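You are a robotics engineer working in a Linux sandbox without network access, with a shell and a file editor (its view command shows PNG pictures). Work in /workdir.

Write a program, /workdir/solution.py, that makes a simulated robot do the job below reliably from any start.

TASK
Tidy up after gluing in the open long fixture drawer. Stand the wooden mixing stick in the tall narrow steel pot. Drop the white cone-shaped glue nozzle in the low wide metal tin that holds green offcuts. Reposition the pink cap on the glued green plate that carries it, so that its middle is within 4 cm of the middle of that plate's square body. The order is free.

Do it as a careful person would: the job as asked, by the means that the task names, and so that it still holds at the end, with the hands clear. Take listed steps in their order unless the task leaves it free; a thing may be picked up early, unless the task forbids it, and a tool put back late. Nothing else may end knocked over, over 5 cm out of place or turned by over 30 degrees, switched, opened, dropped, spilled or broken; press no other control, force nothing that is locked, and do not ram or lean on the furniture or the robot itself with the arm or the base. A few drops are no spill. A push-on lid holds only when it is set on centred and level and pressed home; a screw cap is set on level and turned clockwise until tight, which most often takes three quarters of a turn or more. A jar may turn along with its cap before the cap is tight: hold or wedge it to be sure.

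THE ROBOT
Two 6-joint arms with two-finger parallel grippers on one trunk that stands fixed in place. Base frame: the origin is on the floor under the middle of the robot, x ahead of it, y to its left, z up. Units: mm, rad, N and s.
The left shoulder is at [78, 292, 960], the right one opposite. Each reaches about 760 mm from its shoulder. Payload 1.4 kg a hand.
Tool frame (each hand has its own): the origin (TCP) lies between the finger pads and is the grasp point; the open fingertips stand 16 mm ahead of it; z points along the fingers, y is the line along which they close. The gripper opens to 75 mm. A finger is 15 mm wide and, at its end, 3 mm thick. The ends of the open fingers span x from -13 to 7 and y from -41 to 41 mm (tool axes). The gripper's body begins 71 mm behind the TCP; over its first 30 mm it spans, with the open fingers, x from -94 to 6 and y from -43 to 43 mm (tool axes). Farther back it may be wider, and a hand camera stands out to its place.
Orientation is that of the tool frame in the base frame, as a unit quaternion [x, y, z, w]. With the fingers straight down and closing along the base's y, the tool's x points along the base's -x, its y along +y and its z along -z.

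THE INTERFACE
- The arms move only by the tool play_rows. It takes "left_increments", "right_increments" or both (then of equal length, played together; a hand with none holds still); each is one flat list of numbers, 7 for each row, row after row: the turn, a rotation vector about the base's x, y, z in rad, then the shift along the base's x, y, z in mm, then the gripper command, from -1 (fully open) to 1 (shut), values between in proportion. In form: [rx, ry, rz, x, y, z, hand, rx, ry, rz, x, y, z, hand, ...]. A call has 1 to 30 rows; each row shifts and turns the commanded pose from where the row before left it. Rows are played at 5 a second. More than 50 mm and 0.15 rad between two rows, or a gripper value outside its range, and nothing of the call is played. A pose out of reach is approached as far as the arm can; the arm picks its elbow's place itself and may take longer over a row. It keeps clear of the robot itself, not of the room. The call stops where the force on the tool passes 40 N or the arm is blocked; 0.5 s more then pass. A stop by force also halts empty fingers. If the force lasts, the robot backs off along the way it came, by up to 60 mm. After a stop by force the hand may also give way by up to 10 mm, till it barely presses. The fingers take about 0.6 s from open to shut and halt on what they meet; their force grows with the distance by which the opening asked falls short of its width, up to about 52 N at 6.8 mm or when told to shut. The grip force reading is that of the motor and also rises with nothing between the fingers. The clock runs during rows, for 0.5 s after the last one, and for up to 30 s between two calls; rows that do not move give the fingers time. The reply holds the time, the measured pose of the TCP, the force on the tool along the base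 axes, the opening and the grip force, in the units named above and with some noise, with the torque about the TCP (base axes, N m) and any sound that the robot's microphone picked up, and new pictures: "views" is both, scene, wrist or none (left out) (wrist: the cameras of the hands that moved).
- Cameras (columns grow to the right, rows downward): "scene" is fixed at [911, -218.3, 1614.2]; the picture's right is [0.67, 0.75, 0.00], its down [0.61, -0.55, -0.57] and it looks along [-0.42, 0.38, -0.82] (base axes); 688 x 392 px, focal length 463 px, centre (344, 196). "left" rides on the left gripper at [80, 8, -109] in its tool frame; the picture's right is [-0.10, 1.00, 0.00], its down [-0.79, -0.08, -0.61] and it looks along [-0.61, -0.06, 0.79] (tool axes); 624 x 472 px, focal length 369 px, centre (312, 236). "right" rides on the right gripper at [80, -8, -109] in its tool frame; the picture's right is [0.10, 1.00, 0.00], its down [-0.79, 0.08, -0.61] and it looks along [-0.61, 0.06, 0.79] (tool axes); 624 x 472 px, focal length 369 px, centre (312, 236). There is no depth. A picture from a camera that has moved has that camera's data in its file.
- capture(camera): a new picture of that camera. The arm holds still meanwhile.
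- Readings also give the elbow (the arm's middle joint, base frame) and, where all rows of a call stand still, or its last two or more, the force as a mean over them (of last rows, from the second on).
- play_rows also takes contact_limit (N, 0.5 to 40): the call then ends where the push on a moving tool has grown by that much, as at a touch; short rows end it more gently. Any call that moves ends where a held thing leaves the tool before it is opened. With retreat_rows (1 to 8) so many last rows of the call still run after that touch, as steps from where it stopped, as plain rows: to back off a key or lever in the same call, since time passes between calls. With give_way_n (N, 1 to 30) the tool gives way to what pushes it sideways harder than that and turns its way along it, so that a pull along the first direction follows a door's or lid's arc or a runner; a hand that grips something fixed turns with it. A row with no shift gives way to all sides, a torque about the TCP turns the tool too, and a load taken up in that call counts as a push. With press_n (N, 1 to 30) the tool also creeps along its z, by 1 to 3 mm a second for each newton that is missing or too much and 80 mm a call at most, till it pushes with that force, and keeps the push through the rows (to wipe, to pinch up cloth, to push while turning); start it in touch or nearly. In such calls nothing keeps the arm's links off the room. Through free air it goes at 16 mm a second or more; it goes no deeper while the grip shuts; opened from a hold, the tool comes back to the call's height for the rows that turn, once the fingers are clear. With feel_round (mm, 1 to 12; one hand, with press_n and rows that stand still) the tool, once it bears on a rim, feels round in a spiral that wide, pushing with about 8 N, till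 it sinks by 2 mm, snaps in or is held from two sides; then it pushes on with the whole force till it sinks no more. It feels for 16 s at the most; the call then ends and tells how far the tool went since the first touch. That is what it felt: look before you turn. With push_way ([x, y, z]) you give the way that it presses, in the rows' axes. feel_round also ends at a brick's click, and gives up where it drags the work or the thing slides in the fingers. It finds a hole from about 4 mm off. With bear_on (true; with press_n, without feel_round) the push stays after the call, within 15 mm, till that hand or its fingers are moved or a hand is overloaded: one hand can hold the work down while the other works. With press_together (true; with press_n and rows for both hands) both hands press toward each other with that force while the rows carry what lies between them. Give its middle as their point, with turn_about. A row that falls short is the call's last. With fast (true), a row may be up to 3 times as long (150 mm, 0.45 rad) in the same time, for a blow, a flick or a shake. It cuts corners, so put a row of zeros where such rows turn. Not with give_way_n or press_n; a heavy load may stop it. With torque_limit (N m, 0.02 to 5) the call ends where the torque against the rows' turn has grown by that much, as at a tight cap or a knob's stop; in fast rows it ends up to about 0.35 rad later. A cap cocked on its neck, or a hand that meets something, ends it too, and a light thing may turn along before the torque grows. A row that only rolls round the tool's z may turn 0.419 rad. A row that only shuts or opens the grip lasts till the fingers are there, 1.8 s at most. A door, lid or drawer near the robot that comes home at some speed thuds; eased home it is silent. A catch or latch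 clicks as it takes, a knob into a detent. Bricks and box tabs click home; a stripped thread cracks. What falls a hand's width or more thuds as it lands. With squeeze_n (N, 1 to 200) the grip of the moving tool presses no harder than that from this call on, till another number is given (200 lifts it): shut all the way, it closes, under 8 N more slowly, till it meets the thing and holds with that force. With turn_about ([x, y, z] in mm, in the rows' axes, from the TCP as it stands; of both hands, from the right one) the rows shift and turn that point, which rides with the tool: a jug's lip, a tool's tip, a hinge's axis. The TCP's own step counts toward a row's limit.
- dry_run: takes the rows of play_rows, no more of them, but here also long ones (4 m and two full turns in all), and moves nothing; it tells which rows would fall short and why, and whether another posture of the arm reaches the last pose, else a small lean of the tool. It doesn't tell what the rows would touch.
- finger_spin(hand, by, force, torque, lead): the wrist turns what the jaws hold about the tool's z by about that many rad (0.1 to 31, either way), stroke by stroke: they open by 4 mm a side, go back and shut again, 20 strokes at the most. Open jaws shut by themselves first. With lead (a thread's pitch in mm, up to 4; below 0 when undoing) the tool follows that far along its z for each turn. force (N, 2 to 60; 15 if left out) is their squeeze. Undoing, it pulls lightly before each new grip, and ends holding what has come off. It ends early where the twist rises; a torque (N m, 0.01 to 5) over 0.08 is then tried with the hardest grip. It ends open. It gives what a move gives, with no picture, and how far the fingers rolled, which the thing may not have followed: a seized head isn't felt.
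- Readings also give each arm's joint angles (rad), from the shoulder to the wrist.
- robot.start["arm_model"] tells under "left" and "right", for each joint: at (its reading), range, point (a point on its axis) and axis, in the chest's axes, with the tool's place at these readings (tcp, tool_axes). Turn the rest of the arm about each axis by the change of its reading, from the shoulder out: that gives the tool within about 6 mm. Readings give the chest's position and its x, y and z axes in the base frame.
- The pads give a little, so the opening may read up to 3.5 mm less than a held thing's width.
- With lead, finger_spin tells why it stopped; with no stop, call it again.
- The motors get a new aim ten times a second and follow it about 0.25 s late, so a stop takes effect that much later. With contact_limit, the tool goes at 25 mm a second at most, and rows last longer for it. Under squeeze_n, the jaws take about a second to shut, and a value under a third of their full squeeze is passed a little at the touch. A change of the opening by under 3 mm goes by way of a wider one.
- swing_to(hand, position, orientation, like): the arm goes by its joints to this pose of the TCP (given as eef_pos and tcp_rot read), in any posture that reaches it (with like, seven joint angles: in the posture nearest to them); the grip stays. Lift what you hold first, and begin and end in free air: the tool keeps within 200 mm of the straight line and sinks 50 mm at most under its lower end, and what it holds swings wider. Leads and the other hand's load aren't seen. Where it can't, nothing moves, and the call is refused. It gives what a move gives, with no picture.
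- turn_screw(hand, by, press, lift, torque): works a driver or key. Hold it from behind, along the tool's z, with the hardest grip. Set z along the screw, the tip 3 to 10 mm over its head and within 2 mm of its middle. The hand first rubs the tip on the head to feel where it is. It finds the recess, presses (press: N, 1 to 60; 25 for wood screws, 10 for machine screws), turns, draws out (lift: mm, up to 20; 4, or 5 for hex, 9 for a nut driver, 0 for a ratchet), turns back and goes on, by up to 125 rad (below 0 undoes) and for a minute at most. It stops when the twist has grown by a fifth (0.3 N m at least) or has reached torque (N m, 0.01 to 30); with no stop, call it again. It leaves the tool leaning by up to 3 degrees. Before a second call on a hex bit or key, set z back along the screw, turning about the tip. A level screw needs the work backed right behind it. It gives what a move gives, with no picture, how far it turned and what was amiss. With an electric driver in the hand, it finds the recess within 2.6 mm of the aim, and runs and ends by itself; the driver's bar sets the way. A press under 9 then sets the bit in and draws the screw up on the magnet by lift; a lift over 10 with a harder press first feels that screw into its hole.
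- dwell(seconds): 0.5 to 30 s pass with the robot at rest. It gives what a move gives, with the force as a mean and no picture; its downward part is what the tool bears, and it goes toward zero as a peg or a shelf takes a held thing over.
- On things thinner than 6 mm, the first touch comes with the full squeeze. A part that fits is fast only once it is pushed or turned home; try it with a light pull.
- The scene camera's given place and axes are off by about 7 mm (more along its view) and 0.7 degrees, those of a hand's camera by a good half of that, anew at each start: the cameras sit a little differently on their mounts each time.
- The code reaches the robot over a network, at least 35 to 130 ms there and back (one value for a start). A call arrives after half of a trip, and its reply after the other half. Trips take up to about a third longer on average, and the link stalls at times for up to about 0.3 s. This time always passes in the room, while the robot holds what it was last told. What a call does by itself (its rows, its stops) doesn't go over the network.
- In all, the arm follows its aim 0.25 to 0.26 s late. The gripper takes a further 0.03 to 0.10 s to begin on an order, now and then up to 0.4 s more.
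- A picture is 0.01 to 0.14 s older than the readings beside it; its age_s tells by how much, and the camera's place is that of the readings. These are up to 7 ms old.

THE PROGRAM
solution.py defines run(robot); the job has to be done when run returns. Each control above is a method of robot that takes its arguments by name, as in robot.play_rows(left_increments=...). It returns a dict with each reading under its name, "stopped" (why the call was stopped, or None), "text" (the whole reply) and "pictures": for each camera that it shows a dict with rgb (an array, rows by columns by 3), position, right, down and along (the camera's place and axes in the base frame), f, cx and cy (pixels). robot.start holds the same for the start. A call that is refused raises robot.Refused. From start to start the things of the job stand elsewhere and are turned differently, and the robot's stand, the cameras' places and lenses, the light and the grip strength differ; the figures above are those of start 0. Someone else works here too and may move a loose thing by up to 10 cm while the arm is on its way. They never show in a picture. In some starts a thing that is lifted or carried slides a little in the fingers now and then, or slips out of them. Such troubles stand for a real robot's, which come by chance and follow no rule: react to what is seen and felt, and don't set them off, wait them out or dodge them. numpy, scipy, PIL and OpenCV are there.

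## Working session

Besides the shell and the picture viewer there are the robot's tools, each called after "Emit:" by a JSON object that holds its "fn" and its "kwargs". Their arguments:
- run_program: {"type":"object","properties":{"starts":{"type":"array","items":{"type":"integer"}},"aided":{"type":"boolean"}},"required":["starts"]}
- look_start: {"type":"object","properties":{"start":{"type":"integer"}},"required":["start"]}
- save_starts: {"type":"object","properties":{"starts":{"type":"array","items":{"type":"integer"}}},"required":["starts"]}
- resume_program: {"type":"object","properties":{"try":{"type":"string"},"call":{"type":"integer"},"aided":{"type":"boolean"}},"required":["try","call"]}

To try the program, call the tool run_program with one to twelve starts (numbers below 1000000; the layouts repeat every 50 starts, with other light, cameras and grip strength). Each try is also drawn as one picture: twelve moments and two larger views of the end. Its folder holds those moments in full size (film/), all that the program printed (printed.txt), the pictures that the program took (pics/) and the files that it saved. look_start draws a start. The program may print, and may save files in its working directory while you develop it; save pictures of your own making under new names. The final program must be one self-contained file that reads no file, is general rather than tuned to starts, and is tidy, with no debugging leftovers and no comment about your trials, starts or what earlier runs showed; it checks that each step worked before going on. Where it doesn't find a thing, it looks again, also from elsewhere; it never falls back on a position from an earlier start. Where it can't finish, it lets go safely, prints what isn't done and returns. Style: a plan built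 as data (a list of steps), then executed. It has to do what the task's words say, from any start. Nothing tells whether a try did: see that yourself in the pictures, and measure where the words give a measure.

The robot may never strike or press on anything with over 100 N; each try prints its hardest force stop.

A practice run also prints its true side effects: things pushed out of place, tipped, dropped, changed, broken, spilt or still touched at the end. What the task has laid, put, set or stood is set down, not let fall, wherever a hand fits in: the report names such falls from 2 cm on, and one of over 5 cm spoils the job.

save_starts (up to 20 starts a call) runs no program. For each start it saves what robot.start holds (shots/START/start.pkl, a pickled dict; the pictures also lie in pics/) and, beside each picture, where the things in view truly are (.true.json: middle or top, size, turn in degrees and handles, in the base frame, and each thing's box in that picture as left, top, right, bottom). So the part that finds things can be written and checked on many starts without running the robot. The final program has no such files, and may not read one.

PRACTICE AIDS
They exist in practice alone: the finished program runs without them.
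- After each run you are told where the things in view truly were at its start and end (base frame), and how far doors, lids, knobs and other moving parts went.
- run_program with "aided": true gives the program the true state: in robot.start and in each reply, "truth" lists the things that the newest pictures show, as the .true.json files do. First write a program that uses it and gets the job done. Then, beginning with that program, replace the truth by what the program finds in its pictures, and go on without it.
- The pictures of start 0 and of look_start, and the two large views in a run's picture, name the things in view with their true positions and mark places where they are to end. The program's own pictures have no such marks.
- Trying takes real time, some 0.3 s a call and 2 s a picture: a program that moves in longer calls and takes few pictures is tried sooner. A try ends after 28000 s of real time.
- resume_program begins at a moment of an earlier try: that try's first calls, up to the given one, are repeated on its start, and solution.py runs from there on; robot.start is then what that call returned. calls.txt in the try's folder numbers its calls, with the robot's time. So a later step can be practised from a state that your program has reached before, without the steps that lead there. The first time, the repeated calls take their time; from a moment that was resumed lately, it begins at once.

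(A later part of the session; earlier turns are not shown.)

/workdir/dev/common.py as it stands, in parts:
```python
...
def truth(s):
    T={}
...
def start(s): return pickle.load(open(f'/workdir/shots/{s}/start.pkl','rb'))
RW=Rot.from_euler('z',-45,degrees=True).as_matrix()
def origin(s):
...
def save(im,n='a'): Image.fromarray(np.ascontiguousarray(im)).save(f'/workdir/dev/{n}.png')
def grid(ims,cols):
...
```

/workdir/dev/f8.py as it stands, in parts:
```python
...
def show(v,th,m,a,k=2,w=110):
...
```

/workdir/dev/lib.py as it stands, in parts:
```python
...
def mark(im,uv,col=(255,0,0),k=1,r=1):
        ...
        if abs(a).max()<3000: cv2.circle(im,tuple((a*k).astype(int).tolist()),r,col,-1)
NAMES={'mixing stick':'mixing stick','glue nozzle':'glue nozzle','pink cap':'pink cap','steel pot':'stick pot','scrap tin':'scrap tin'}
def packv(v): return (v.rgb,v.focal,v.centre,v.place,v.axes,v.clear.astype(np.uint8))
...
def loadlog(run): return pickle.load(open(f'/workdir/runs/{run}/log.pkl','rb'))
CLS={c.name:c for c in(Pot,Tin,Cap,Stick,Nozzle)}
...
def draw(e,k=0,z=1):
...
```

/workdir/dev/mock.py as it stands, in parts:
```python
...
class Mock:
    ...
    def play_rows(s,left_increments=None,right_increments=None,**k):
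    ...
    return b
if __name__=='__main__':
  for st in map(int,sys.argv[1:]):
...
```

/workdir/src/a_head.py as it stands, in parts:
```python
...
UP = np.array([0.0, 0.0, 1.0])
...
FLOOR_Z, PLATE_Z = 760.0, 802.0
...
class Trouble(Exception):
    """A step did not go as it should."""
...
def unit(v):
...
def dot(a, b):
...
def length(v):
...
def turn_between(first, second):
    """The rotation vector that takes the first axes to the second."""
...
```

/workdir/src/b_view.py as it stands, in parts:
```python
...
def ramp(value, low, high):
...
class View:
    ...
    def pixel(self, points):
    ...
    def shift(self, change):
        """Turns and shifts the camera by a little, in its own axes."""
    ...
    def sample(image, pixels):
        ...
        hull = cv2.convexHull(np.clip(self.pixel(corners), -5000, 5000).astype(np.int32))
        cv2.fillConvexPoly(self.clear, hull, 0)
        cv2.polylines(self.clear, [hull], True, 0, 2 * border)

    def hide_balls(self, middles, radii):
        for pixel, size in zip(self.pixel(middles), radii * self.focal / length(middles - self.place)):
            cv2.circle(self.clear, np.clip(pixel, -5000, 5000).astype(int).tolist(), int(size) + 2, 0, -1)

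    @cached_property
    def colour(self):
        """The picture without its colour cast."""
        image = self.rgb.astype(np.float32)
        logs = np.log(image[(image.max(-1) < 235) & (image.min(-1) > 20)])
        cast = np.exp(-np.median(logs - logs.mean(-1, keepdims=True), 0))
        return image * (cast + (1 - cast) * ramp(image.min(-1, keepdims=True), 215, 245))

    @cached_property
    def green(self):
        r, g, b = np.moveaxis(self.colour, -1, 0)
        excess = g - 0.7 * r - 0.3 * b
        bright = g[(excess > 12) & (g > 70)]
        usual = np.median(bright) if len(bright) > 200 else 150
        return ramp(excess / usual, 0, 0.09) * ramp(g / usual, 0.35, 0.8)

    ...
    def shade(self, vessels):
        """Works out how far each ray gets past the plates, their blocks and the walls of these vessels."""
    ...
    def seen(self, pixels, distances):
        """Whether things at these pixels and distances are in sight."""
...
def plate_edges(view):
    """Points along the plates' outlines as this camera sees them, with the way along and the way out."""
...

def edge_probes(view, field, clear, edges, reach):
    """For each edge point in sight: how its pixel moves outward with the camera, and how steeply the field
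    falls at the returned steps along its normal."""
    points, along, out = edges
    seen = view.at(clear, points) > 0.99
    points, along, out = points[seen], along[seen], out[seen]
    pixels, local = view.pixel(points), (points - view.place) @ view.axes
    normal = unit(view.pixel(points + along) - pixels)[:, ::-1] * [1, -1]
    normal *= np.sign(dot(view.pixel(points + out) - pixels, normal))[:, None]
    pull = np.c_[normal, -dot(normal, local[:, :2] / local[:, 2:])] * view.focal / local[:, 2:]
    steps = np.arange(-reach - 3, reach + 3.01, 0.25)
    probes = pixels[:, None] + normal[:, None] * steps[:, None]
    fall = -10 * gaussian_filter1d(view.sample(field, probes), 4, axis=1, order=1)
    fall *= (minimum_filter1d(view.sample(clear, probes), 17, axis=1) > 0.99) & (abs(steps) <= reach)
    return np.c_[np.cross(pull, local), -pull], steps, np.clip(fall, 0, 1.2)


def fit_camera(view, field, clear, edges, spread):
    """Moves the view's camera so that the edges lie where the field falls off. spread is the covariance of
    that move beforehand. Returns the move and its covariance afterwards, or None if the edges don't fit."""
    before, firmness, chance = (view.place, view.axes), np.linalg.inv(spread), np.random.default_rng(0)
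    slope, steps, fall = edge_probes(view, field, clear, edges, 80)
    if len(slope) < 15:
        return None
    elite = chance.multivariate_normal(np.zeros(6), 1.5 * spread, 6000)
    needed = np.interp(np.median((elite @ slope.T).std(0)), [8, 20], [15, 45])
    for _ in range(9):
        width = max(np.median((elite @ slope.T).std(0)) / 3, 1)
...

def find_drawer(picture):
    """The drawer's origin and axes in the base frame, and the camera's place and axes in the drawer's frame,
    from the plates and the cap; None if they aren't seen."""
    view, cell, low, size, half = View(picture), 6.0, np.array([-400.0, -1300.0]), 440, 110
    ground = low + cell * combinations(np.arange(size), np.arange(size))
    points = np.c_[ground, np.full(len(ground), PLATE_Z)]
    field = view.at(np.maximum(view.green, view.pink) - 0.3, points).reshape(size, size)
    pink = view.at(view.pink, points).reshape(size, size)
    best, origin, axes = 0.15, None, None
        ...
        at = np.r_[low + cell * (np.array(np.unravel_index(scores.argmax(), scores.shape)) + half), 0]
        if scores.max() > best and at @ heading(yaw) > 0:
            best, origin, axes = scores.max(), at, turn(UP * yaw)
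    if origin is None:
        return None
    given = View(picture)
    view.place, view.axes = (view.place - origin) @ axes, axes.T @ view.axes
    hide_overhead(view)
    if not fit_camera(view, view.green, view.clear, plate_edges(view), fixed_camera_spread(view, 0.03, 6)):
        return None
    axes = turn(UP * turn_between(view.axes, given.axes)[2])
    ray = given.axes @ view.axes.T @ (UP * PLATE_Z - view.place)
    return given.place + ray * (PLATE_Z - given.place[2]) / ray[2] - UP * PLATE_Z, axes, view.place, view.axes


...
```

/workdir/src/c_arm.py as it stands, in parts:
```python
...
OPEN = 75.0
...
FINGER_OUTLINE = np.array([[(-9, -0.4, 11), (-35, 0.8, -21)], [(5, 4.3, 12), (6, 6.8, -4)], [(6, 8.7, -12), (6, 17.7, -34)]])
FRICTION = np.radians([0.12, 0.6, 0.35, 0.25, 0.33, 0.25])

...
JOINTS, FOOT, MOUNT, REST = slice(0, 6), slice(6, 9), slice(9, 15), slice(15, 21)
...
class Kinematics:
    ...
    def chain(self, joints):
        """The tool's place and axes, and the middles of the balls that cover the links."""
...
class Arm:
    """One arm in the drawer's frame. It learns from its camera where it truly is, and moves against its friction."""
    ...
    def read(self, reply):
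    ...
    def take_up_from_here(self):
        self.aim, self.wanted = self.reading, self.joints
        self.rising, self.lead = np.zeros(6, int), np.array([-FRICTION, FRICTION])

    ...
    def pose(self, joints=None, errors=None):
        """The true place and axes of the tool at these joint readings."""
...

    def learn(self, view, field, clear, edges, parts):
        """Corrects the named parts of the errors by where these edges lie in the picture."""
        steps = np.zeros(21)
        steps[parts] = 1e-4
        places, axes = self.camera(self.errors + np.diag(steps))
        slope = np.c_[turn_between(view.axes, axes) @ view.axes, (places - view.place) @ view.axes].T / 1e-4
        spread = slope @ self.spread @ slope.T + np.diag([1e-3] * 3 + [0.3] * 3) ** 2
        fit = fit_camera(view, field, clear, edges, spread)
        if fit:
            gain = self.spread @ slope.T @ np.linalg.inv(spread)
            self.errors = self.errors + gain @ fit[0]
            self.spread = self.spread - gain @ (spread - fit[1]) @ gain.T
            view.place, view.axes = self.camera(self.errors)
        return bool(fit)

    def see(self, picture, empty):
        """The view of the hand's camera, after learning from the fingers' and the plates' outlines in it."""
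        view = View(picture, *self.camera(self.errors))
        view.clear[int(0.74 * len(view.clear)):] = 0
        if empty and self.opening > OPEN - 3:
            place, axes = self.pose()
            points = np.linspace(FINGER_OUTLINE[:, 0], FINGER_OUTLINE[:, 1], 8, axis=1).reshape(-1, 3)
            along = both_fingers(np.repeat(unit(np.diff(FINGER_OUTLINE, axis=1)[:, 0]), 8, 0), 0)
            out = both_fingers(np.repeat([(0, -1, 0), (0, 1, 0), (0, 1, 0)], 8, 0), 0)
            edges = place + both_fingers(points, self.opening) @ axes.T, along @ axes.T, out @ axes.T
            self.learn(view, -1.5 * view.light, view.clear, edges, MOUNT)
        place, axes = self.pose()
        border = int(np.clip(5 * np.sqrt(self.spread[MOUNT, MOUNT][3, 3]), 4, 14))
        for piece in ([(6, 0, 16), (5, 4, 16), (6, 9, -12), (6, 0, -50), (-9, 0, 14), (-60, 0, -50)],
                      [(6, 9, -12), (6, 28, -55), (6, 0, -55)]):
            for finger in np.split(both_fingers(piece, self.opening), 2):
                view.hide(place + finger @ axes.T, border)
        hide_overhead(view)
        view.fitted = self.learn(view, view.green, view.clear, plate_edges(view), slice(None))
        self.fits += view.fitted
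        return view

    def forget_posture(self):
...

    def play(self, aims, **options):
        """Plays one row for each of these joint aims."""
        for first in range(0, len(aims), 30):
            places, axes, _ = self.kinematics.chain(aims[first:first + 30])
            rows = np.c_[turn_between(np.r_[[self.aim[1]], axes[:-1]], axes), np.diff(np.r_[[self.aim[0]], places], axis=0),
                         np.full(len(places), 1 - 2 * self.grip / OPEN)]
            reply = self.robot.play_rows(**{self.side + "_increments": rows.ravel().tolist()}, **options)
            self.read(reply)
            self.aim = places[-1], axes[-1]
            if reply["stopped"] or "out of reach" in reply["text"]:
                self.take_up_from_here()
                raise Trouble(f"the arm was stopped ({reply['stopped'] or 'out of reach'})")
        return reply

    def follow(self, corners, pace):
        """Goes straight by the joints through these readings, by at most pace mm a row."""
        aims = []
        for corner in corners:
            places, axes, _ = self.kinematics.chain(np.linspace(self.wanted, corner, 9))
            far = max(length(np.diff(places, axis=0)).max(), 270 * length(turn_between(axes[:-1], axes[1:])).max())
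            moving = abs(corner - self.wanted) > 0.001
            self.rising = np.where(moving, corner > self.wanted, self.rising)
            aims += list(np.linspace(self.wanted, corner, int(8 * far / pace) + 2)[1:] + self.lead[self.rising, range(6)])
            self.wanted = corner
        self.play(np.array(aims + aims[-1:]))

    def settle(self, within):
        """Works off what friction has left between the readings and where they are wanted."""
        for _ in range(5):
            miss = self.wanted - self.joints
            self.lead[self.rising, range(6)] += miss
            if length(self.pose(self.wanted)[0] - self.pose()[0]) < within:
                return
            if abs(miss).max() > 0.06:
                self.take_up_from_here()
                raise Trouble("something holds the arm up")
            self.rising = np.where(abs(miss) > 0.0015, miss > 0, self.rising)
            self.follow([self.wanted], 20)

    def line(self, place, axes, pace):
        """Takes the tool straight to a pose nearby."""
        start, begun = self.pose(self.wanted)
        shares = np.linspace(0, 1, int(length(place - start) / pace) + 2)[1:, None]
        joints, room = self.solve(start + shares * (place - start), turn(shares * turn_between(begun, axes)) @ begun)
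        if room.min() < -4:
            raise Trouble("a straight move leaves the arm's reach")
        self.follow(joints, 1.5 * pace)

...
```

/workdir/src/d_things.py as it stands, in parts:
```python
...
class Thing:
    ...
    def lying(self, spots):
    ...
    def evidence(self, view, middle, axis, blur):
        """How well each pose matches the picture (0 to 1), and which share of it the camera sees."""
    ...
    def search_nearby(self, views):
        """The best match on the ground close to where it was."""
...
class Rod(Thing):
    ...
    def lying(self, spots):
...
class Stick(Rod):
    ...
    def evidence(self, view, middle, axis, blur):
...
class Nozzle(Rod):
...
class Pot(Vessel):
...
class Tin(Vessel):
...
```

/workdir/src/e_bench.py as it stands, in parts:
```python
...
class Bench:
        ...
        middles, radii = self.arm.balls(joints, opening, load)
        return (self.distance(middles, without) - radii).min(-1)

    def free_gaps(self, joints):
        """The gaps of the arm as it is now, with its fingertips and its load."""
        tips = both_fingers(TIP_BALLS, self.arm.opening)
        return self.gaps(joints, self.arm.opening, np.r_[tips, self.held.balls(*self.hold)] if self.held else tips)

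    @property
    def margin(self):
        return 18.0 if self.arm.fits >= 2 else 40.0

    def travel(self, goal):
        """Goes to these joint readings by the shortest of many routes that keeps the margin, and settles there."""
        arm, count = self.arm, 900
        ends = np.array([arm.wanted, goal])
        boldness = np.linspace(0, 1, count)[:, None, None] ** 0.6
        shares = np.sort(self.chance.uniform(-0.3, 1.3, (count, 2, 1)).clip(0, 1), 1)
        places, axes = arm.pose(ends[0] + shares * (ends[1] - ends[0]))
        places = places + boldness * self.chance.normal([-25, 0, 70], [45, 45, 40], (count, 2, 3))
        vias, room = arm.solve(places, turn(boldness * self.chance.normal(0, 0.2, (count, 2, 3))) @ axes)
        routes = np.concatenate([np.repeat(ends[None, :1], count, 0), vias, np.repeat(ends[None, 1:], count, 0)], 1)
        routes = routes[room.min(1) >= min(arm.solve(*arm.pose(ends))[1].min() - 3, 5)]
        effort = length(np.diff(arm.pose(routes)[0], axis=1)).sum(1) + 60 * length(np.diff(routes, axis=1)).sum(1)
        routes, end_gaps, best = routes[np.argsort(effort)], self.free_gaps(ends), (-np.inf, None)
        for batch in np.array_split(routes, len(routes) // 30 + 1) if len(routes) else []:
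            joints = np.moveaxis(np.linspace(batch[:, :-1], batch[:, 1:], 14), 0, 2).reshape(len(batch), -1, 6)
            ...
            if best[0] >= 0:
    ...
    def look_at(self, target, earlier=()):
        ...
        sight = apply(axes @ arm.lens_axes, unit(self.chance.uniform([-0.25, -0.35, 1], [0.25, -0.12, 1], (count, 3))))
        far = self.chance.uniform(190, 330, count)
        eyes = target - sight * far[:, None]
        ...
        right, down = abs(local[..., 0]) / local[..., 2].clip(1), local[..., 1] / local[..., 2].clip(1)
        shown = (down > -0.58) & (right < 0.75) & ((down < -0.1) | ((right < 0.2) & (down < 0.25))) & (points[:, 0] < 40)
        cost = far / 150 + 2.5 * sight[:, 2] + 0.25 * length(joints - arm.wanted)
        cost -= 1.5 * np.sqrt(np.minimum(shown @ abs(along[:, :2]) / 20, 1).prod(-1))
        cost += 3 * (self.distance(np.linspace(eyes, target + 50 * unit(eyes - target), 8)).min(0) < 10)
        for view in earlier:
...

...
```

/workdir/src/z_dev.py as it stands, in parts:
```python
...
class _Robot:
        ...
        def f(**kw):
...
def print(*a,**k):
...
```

View /workdir/dev/a.png

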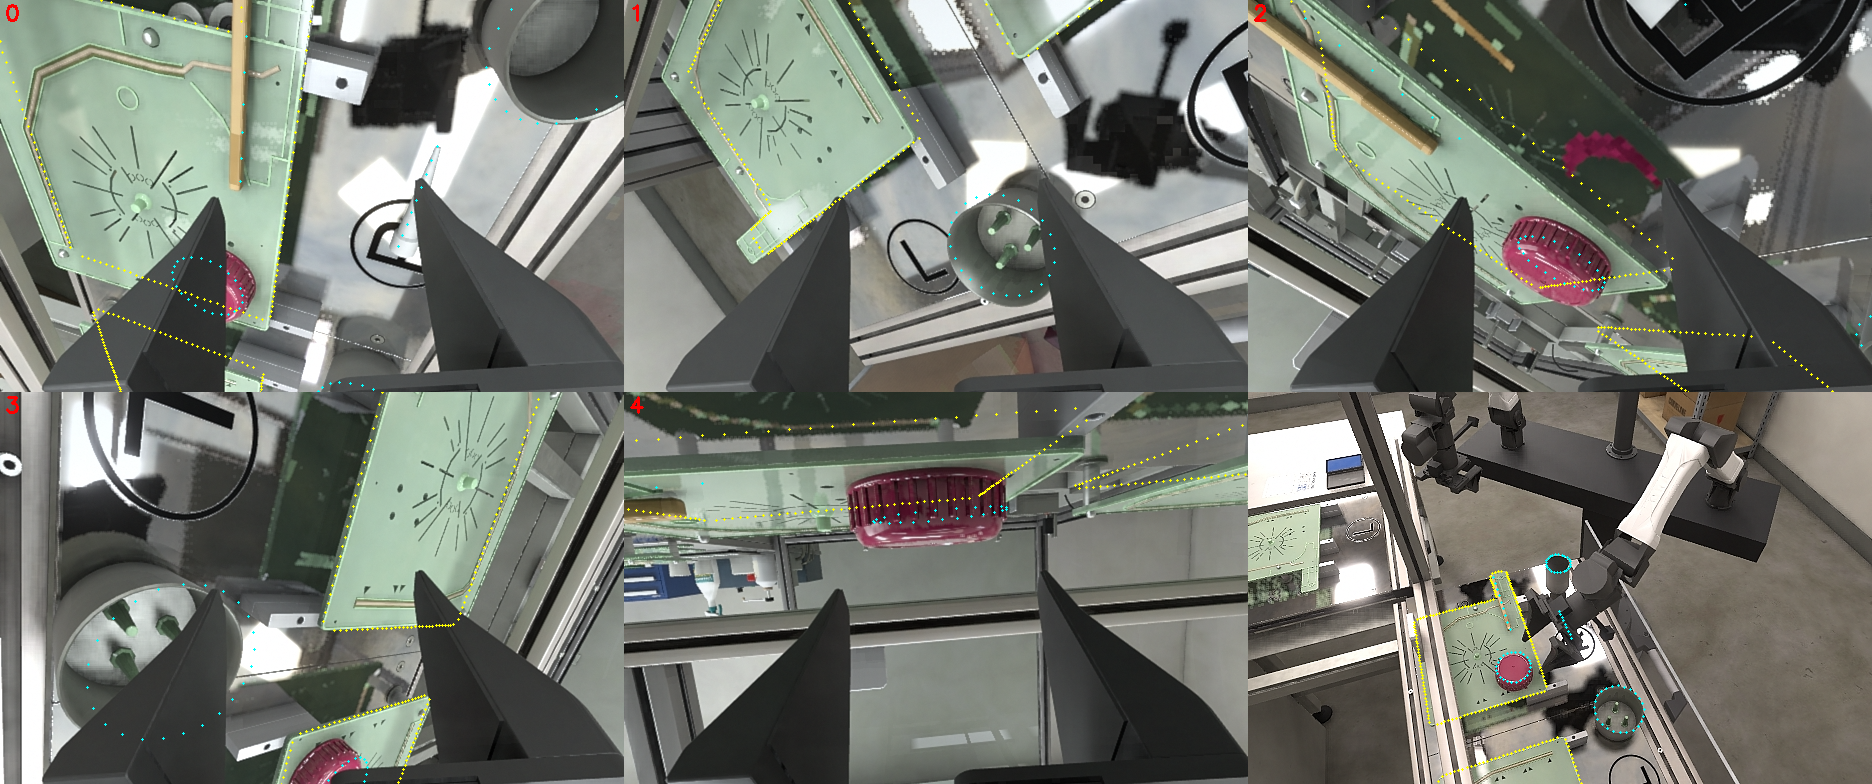

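```bash
cd /workdir; python - <<'E'
p='src/b_view.py'; s=open(p).read()
a=s.index("def edge_probes"); b=s.index("def find_drawer")
s=s[:a]+'''def edge_probes(view, field, edges, reach):
    """For each edge point near the part in sight: how its pixel moves outward with the camera, how steeply the
    field falls at the returned steps along its normal, and how much of the field lies beyond these."""
    points, along, out = edges
    ahead = (points - view.place) @ view.axes[:, 2] > 50
    points, along, out = points[ahead], along[ahead], out[ahead]
    pixels, local = view.pixel(points), (points - view.place) @ view.axes
    normal = unit(view.pixel(points + along) - pixels)[:, ::-1] * [1, -1]
    normal *= np.sign(dot(view.pixel(points + out) - pixels, normal))[:, None]
    pull = np.c_[normal, -dot(normal, local[:, :2] / local[:, 2:])] * view.focal / local[:, 2:]
    steps = np.arange(-reach - 5, reach + 5.01, 0.25)
    probes = pixels[:, None] + normal[:, None] * steps[:, None]
    values = view.sample(field, probes)
    clear = (minimum_filter1d(view.sample(view.clear, probes), 17, axis=1) > 0.99) & (abs(steps) <= reach)
    fall = np.clip(-10 * gaussian_filter1d(values, 4, axis=1, order=1), 0, 1.2) * clear
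    beyond, used = np.roll(values, -16, 1) * clear, clear.any(1)
    return np.c_[np.cross(pull, local), -pull][used], steps, fall[used], beyond[used]


def fit_camera(view, field, edges, spread, strict=True):
    """Moves the view's camera so that the edges lie where the field falls off, and if strict, where it ends.
    spread is the covariance of that move beforehand. Returns the move and its covariance afterwards,
    or None if the edges don't fit."""
    before, firmness, chance = (view.place, view.axes), np.linalg.inv(spread), np.random.default_rng(0)
    slope, steps, fall, beyond = edge_probes(view, field, edges, 90)
    if len(slope) < 15:
        return None
    worth = np.minimum(fall, 0.6) - 0.4 * strict * ramp(beyond, 0.4, 0.8)
    elite = chance.multivariate_normal(np.zeros(6), 1.5 * spread, 8000)
    needed = np.interp(np.median((elite @ slope.T).std(0)), [8, 20], [15, 45])
    for _ in range(10):
        width = max(np.median((elite @ slope.T).std(0)) / 3, 1)
        trials = np.r_[elite, chance.multivariate_normal(elite.mean(0), 1.5 * np.cov(elite.T), 2500)]
        index = np.clip((trials @ slope.T - steps[0]) * 4 + 0.5, 0, len(steps) - 1).astype(int)
        gain = maximum_filter1d(worth, int(8 * width) + 1, axis=1)[np.arange(len(slope)), index]
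        elite = trials[np.argsort(0.2 * dot(trials @ firmness, trials) - gain.sum(1))[:120]]
    move = elite[0]
    for reach in (6, 4, 2.5):
        view.shift(move)
        slope, steps, fall, beyond = edge_probes(view, field, edges, reach)
        view.place, view.axes = before
        best = (fall * np.exp(-0.25 * (steps / reach) ** 2)).argmax(1)
        found = fall.max(1, initial=0) > 0.25
        slope, wanted = slope[found], steps[best][found] + slope[found] @ move
        for _ in range(5):
            weight = 0.3 / (1 + (slope @ move - wanted) ** 2)
            left = np.linalg.inv(slope.T * weight @ slope + firmness)
            move = left @ (slope.T * weight @ wanted)
    fitting, against = (abs(slope @ move - wanted) < 1.5).sum(), strict * (beyond[:, len(steps) // 2] > 0.6).sum()
    view.stats = (int(fitting), len(found), int(against), round(move @ firmness @ move))
    if fitting - 3 * against < max(needed, 0.4 * len(found)) or move @ firmness @ move > 45:
        return None
    view.shift(move)
    return move, left


'''+s[b:]
s=s.replace("fit_camera(view, view.green, view.clear, plate_edges(view), fixed","fit_camera(view, view.plates, plate_edges(view), fixed")
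s=s.replace('''    @cached_property
    def pink(self):''','''    @cached_property
    def plates(self):
        """The green, closed over the glue beads and the print."""
        size = int(np.clip(6 * self.focal / max(self.place[2] - PLATE_Z, 1), 2, 14))
        return cv2.morphologyEx(self.green, cv2.MORPH_CLOSE, cv2.getStructuringElement(cv2.MORPH_ELLIPSE, (2 * size + 1,) * 2))

    @cached_property
    def pink(self):''')
open(p,'w').write(s)
p='src/c_arm.py'; s=open(p).read()
s=s.replace("def learn(self, view, field, clear, edges, parts):","def learn(self, view, field, edges, parts, strict):")
s=s.replace("fit_camera(view, field, clear, edges, spread)","fit_camera(view, field, edges, spread, strict)")
s=s.replace("self.learn(view, -1.5 * view.light, view.clear, edges, MOUNT)","self.learn(view, -1.5 * view.light, edges, MOUNT, False)")
s=s.replace("self.learn(view, view.green, view.clear, plate_edges(view), slice(None))","self.learn(view, view.plates, plate_edges(view), slice(None), True)")
open(p,'w').write(s)
E
cat > dev/replay.py <<'E'
from lib import *
import re
def check(v,truth):
    out=[]
    v.shade([])
    for n in('pink cap','mixing stick','scrap tin','steel pot'):
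        th=CLS[n]();th.middle,a=truth[NAMES[n]];th.axis=a if n=='mixing stick' else UP
        if abs(th.middle[2]-th.lying(np.array([[*th.middle[:2],0]]))[0][0,2])>3: continue
        if th.evidence(v,th.middle[None],th.axis[None],0)[1][0]<.6: continue
        sc,m,_=th.search_nearby([v]);out.append('%s%.0f%s'%(n.split()[1][0],length((m-th.middle)[:2]),'?' if sc<th.sure else ''))
    return ' '.join(out)
def replay(run,upto=99,verbose=True):
    st=int(run.split('start')[1]);S=start(st);L=loadlog(run)
    class R: start=S
    arm=Arm(R,'left',origin(st),RW,S);V=[];txt=[]
    for i,e in enumerate(L[:upto]):
        t=e['views'][0];pic=dict(rgb=cv2.imdecode(t[0],1),f=t[1],cx=t[2][0],cy=t[2][1])
        arm.joints,arm.opening=e['joints'],e['opening'];arm.forget_posture();p0=arm.pose()[0]
        v=arm.see(pic,not e['held']);V.append(v)
        if verbose: txt.append('%d%s%s d%.0f %s'%(i,'' if v.fitted else 'NO',str(getattr(v,'stats','')).replace(' ',''),length(arm.pose()[0]-p0),check(v,e['truth'])))
    if verbose: print(run,' | '.join(txt))
    return L,V
if __name__=='__main__':
    for run in sys.argv[2:]: replay(run,int(sys.argv[1]))
E
cd dev; export OMP_NUM_THREADS=1 OPENBLAS_NUM_THREADS=1; python replay.py 12 010_start0 011_start{0,1,2,3}
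```

```text
010_start0 0NO(33,52,11,1) d0 s5 | 1(103,106,1,2) d4 t3 | 2(66,91,4,5) d4 c1 | 3(145,165,4,2) d3 c1 | 4(51,74,0,1) d1  | 5(100,105,4,1) d1 c1 | 6(100,122,3,4) d3 c1 s1 p3 | 7(25,26,0,1) d1  | 8(67,84,6,5) d3 p4 | 9(79,85,4,1) d2 
011_start0 0NO(34,52,12,1) d0 s5 | 1(102,105,2,2) d4 t3 | 2NO(67,105,19,3) d0 c5 | 3(23,29,0,0) d1 c2 | 4(91,122,0,1) d2  | 5(102,104,0,1) d1 t1 | 6(146,160,2,6) d3 c1 | 7(52,74,0,5) d3  | 8(101,103,0,2) d2 c1 | 9(102,122,7,8) d4 c1 s5 p3 | 10(23,25,0,3) d2  | 11(50,51,0,4) d3 
011_start1 0(78,91,10,3) d9  | 1(135,148,9,3) d2  | 2(72,76,0,5) d5 c1 | 3(60,81,0,0) d1 c1 t3 | 4(63,64,0,2) d2  | 5(101,106,1,1) d1 t2 | 6NO(117,168,18,3) d0 c5? | 7NO(69,97,25,3) d0  | 8(55,60,0,3) d2 c1 | 9(49,59,0,2) d2 s0 | 10NO d0  | 11NO(40,59,7,4) d0 c4 p2
011_start2 0NO(47,53,1,3) d0  | 1(112,119,3,3) d7 t1 | 2(96,114,8,3) d2 c1 t4 | 3(40,57,5,3) d3 s3 p1 | 4(88,109,2,3) d4 c1 s2 | 5(95,146,11,3) d1 c1 t2 p2 | 6(40,56,0,1) d1 c2 t1 | 7(81,117,0,4) d2  | 8(154,202,3,3) d2 c2 | 9(83,89,1,4) d2 c1 t2 | 10(137,147,6,4) d2 t2 | 11(114,137,4,1) d1 c1
011_start3 0NO(53,64,4,2) d0 s15 | 1(88,98,8,3) d11 t2 | 2NO(81,124,13,2) d0 c2 s4 | 3(95,98,1,3) d4  | 4NO(78,148,29,4) d0 c9?
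```

```bash
cd /workdir/dev; export OMP_NUM_THREADS=1 OPENBLAS_NUM_THREADS=1; cat > h1.py <<'E'
from replay import *
ims=[]
for run,ks in[('011_start0',[0,2]),('011_start1',[7,11])]:
    L=loadlog(run)
    for k in ks:
        v=unp(L[k]['views'][0]);ims.append(draw(L[k])[:350]);f=np.dstack([v.plates*255,v.green*255,(1-v.clear)*120]).astype(np.uint8);mark(f,v.pixel(plate_edges(v)[0]),(0,100,255));ims.append(f[:350])
save(grid(ims,2))
E
python h1.py
```

```text
(no output)
```

View /workdir/dev/a.png

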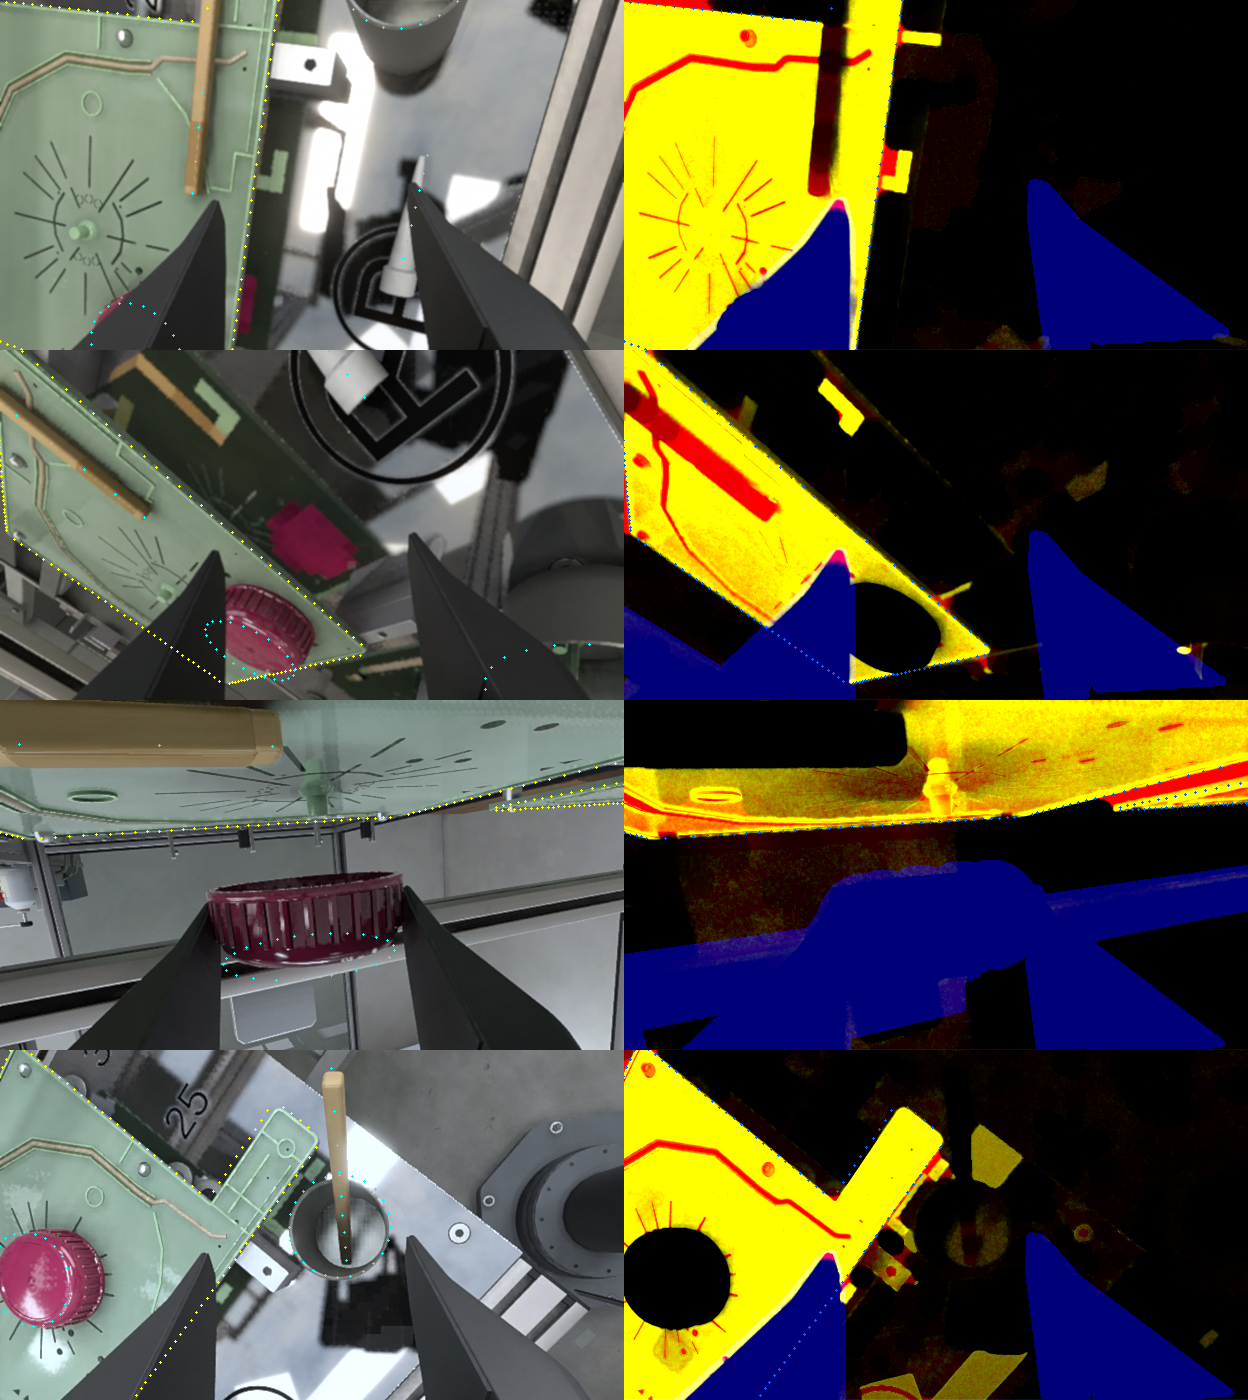

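```bash
cd /workdir; python - <<'E'
p='src/b_view.py'; s=open(p).read()
a=s.index("    @cached_property\n    def plates"); b=s.index("    @cached_property\n    def pink")
s=s[:a]+s[b:]
s=s.replace("view.plates","view.green")
s=s.replace('''def edge_probes(view, field, edges, reach):
    """For each edge point near the part in sight: how its pixel moves outward with the camera, how steeply the
    field falls at the returned steps along its normal, and how much of the field lies beyond these."""''','''def edge_probes(view, field, edges, reach, strict):
    """For each edge point near the part in sight: how its pixel moves outward with the camera, how steeply the
    field falls at the returned steps along its normal, and where it goes on. If strict, mere lines don't count."""''')
s=s.replace("steps = np.arange(-reach - 5, reach + 5.01, 0.25)","steps = np.arange(-reach - 5, reach + 28, 0.25)")
s=s.replace('''    beyond, used = np.roll(values, -16, 1) * clear, clear.any(1)
    return np.c_[np.cross(pull, local), -pull][used], steps, fall[used], beyond[used]''','''    fall *= 1 - strict * ramp(np.roll(uniform_filter1d(values, 97, axis=1), -60, 1), 0.2, 0.5)
    goes_on = strict * ramp(np.roll(minimum_filter1d(values, 25, axis=1), -8, 1), 0.4, 0.8) * clear
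    used = clear.any(1)
    return np.c_[np.cross(pull, local), -pull][used], steps, fall[used], goes_on[used]''')
s=s.replace("slope, steps, fall, beyond = edge_probes(view, field, edges, 90)","slope, steps, fall, goes_on = edge_probes(view, field, edges, 90, strict)")
s=s.replace("worth = np.minimum(fall, 0.6) - 0.4 * strict * ramp(beyond, 0.4, 0.8)","worth = np.minimum(fall, 0.6) - 0.3 * goes_on")
s=s.replace("slope, steps, fall, beyond = edge_probes(view, field, edges, reach)","slope, steps, fall, goes_on = edge_probes(view, field, edges, reach, strict)")
s=s.replace("strict * (beyond[:, len(steps) // 2] > 0.6).sum()","goes_on[:, abs(steps).argmin()].sum()")
s=s.replace("fitting - 3 * against","fitting - 2 * against")
s=s.replace('''"""Moves the view's camera so that the edges lie where the field falls off, and if strict, where it ends.
    spread is''','''"""Moves the view's camera so that the edges lie where the field falls off.
    spread is''')
open(p,'w').write(s)
p='src/c_arm.py'; s=open(p).read()
s=s.replace("view.plates","view.green")
open(p,'w').write(s)
p='src/a_head.py'; s=open(p).read()
s=s.replace("minimum_filter1d\n","minimum_filter1d, uniform_filter1d\n",1)
open(p,'w').write(s)
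E
cd dev; export OMP_NUM_THREADS=1 OPENBLAS_NUM_THREADS=1; python replay.py 12 010_start0 011_start{0,1,2,3}
```

```text
010_start0 0NO(43,52,1,1) d0 s5 | 1(105,106,0,2) d4 t3 | 2(70,89,0,6) d4 c1 | 3(146,165,0,2) d2 c1 | 4(45,74,0,1) d1  | 5(102,106,2,1) d1 c1 | 6(106,122,0,5) d4 c1 s1 p3 | 7(25,26,0,1) d1  | 8(69,84,2,5) d3 p4 | 9(79,85,2,2) d2 
011_start0 0NO(44,52,1,1) d0 s5 | 1(104,105,0,2) d5 t3 | 2(87,96,0,5) d4 c1 | 3(22,28,0,0) d1 c1 | 4(90,121,0,3) d2  | 5(102,103,0,1) d2 t1 | 6(144,162,0,4) d2 c1 | 7(50,74,0,4) d3  | 8(100,103,0,2) d2 c1 | 9(106,122,0,7) d4 c1 s1 p3 | 10(23,25,0,2) d2  | 11(50,51,0,4) d3 
011_start1 0(88,91,0,3) d8  | 1(140,148,6,3) d2  | 2(69,76,0,5) d5 c1 | 3(59,81,0,0) d1 c0 t3 | 4(63,64,0,2) d3  | 5(103,105,0,2) d2 t1 | 6(117,168,0,3) d2 c3? | 7(70,99,3,3) d2  | 8(55,60,0,3) d2 c1 | 9(48,59,0,2) d1 s1 | 10NO d0  | 11(44,57,0,2) d2 c2 p1
011_start2 0(50,55,0,3) d6  | 1(114,118,2,7) d3 t1 | 2(99,111,0,5) d4 c1 t2 | 3(37,57,0,4) d2 s4 p3 | 4(90,111,0,2) d2 c0 s2 | 5(97,144,0,2) d2 c1 t2 p3 | 6(32,55,0,0) d0 c2 t0 | 7(78,117,0,3) d2  | 8(154,200,2,1) d1 c1 | 9(83,88,0,4) d3 c1 t2 | 10(134,146,0,3) d2 t3 | 11(115,136,1,3) d2 c1
011_start3 0(58,64,0,2) d12 s0 | 1(109,118,0,2) d3 t2 | 2(92,123,0,1) d1 c1 s1 | 3(94,97,0,6) d4  | 4(81,148,10,3) d3 c3?
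```

```bash
cd /workdir; python - <<'E'
p='src/c_arm.py'; s=open(p).read()
a=s.index("    def play(self"); b=s.index("    def follow(self")
s=s[:a]+'''    def play(self, aims, **options):
        """Plays a row for each of these joint aims, or more where the step is too long for one."""
        rows = []
        for place, axes in zip(*self.kinematics.chain(aims)[:2]):
            twist, shift = turn_between(self.aim[1], axes), place - self.aim[0]
            parts = int(max(length(twist) / 0.14, length(shift) / 45)) + 1
            rows += [[*twist / parts, *shift / parts, 1 - 2 * self.grip / OPEN]] * parts
            self.aim = place, axes
        for first in range(0, len(rows), 30):
            reply = self.robot.play_rows(**{self.side + "_increments": np.ravel(rows[first:first + 30]).tolist()}, **options)
            self.read(reply)
            if reply["stopped"] or "out of reach" in reply["text"]:
                self.take_up_from_here()
                raise Trouble(reply["stopped"] or "a pose is out of reach")
        return reply

'''+s[b:]
a=s.index("    def settle(self"); b=s.index("    def line(self")
s=s[:a]+'''    @property
    def miss(self):
        return length(self.pose(self.wanted)[0] - self.pose()[0])

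    def settle(self, within):
        """Works off what friction has left between the readings and where they are wanted."""
        for _ in range(4):
            behind = self.wanted - self.joints
            self.lead[self.rising, range(6)] += behind
            self.lead = self.lead.clip(USUAL_LEAD - 0.018, USUAL_LEAD + 0.018)
            if self.miss < within:
                return
            self.rising = np.where(abs(behind) > 0.0015, behind > 0, self.rising)
            self.follow([self.wanted], 20)
        if self.miss > 7:
            raise Trouble("something holds the arm up")

'''+s[b:]
s=s.replace("FRICTION = np.radians([0.12, 0.6, 0.35, 0.25, 0.33, 0.25])","USUAL_LEAD = np.radians([0.12, 0.6, 0.35, 0.25, 0.33, 0.25]) * [[-1], [1]]   # against each joint's friction, falling and rising")
s=s.replace("np.array([-FRICTION, FRICTION])","USUAL_LEAD.copy()")
open(p,'w').write(s)
p='src/e_bench.py'; s=open(p).read()
s=s.replace("""        cost -= 1.5 * np.sqrt(np.minimum(shown @ abs(along[:, :2]) / 20, 1).prod(-1))
""","""        worth, enough = (1.5, 20) if arm.fits >= 2 else (6, 55)
        cost -= worth * np.sqrt(np.minimum(shown @ abs(along[:, :2]) / enough, 1).prod(-1))
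""").replace(" & (points[:, 0] < 40)","").replace("uniform(190, 330, count)","uniform(190, 360, count)")
open(p,'w').write(s)
E
cd dev; export OMP_NUM_THREADS=1 OPENBLAS_NUM_THREADS=1; cat > h2.py <<'E'
from replay import *
from f8 import show
ims=[];D=[]
for run in sys.argv[1:]:
    L,V=replay(run,7,False)
    for e,v in zip(L,V):
        m,a=e['truth']['glue nozzle']
        if abs(m[2]-767)>2 or e['held'] or length(m[:2]-[-202,-32])>3: continue
        th=Nozzle();th.caution=0.;th.middle=m;th.axis=np.array([0,-.993,-.12]);ves=[Pot(),Tin()]
        for x in ves: x.middle=e['truth'][NAMES[x.name]][0]
        v.shade(ves);g,seen=th.evidence(v,m[None],th.axis[None],0)
        if seen[0]<.35: continue
        sc,mm,aa=th.search_nearby([v]);im=show(v,th,m,th.axis,1,100).copy();cv2.putText(im,'%s %.2f s%.1f e%.0f'%(run[9:],sc,seen[0],length(mm-m)),(2,14),0,.5,(255,255,0));ims.append(im)
save(grid(ims[:32],8))
E
python h2.py 010_start0 011_start{1,2,3}
```

```text
Traceback (most recent call last):
  File "/workdir/dev/h2.py", line 13, in <module>
    sc,mm,aa=th.search_nearby([v]);im=show(v,th,m,th.axis,1,100).copy();cv2.putText(im,'%s %.2f s%.1f e%.0f'%(run[9:],sc,seen[0],length(mm-m)),(2,14),0,.5,(255,255,0));ims.append(im)
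                                      ~~~~^^^^^^^^^^^^^^^^^^^^^^
  File "/workdir/dev/f8.py", line 6, in show
    sp,i,o=th.probes(v,m[None],a[None],0,np.linspace(-39,37,10));mark(im,(i+o)/2,k=k)
    ^^^^^^
ValueError: too many values to unpack (expected 3)
```

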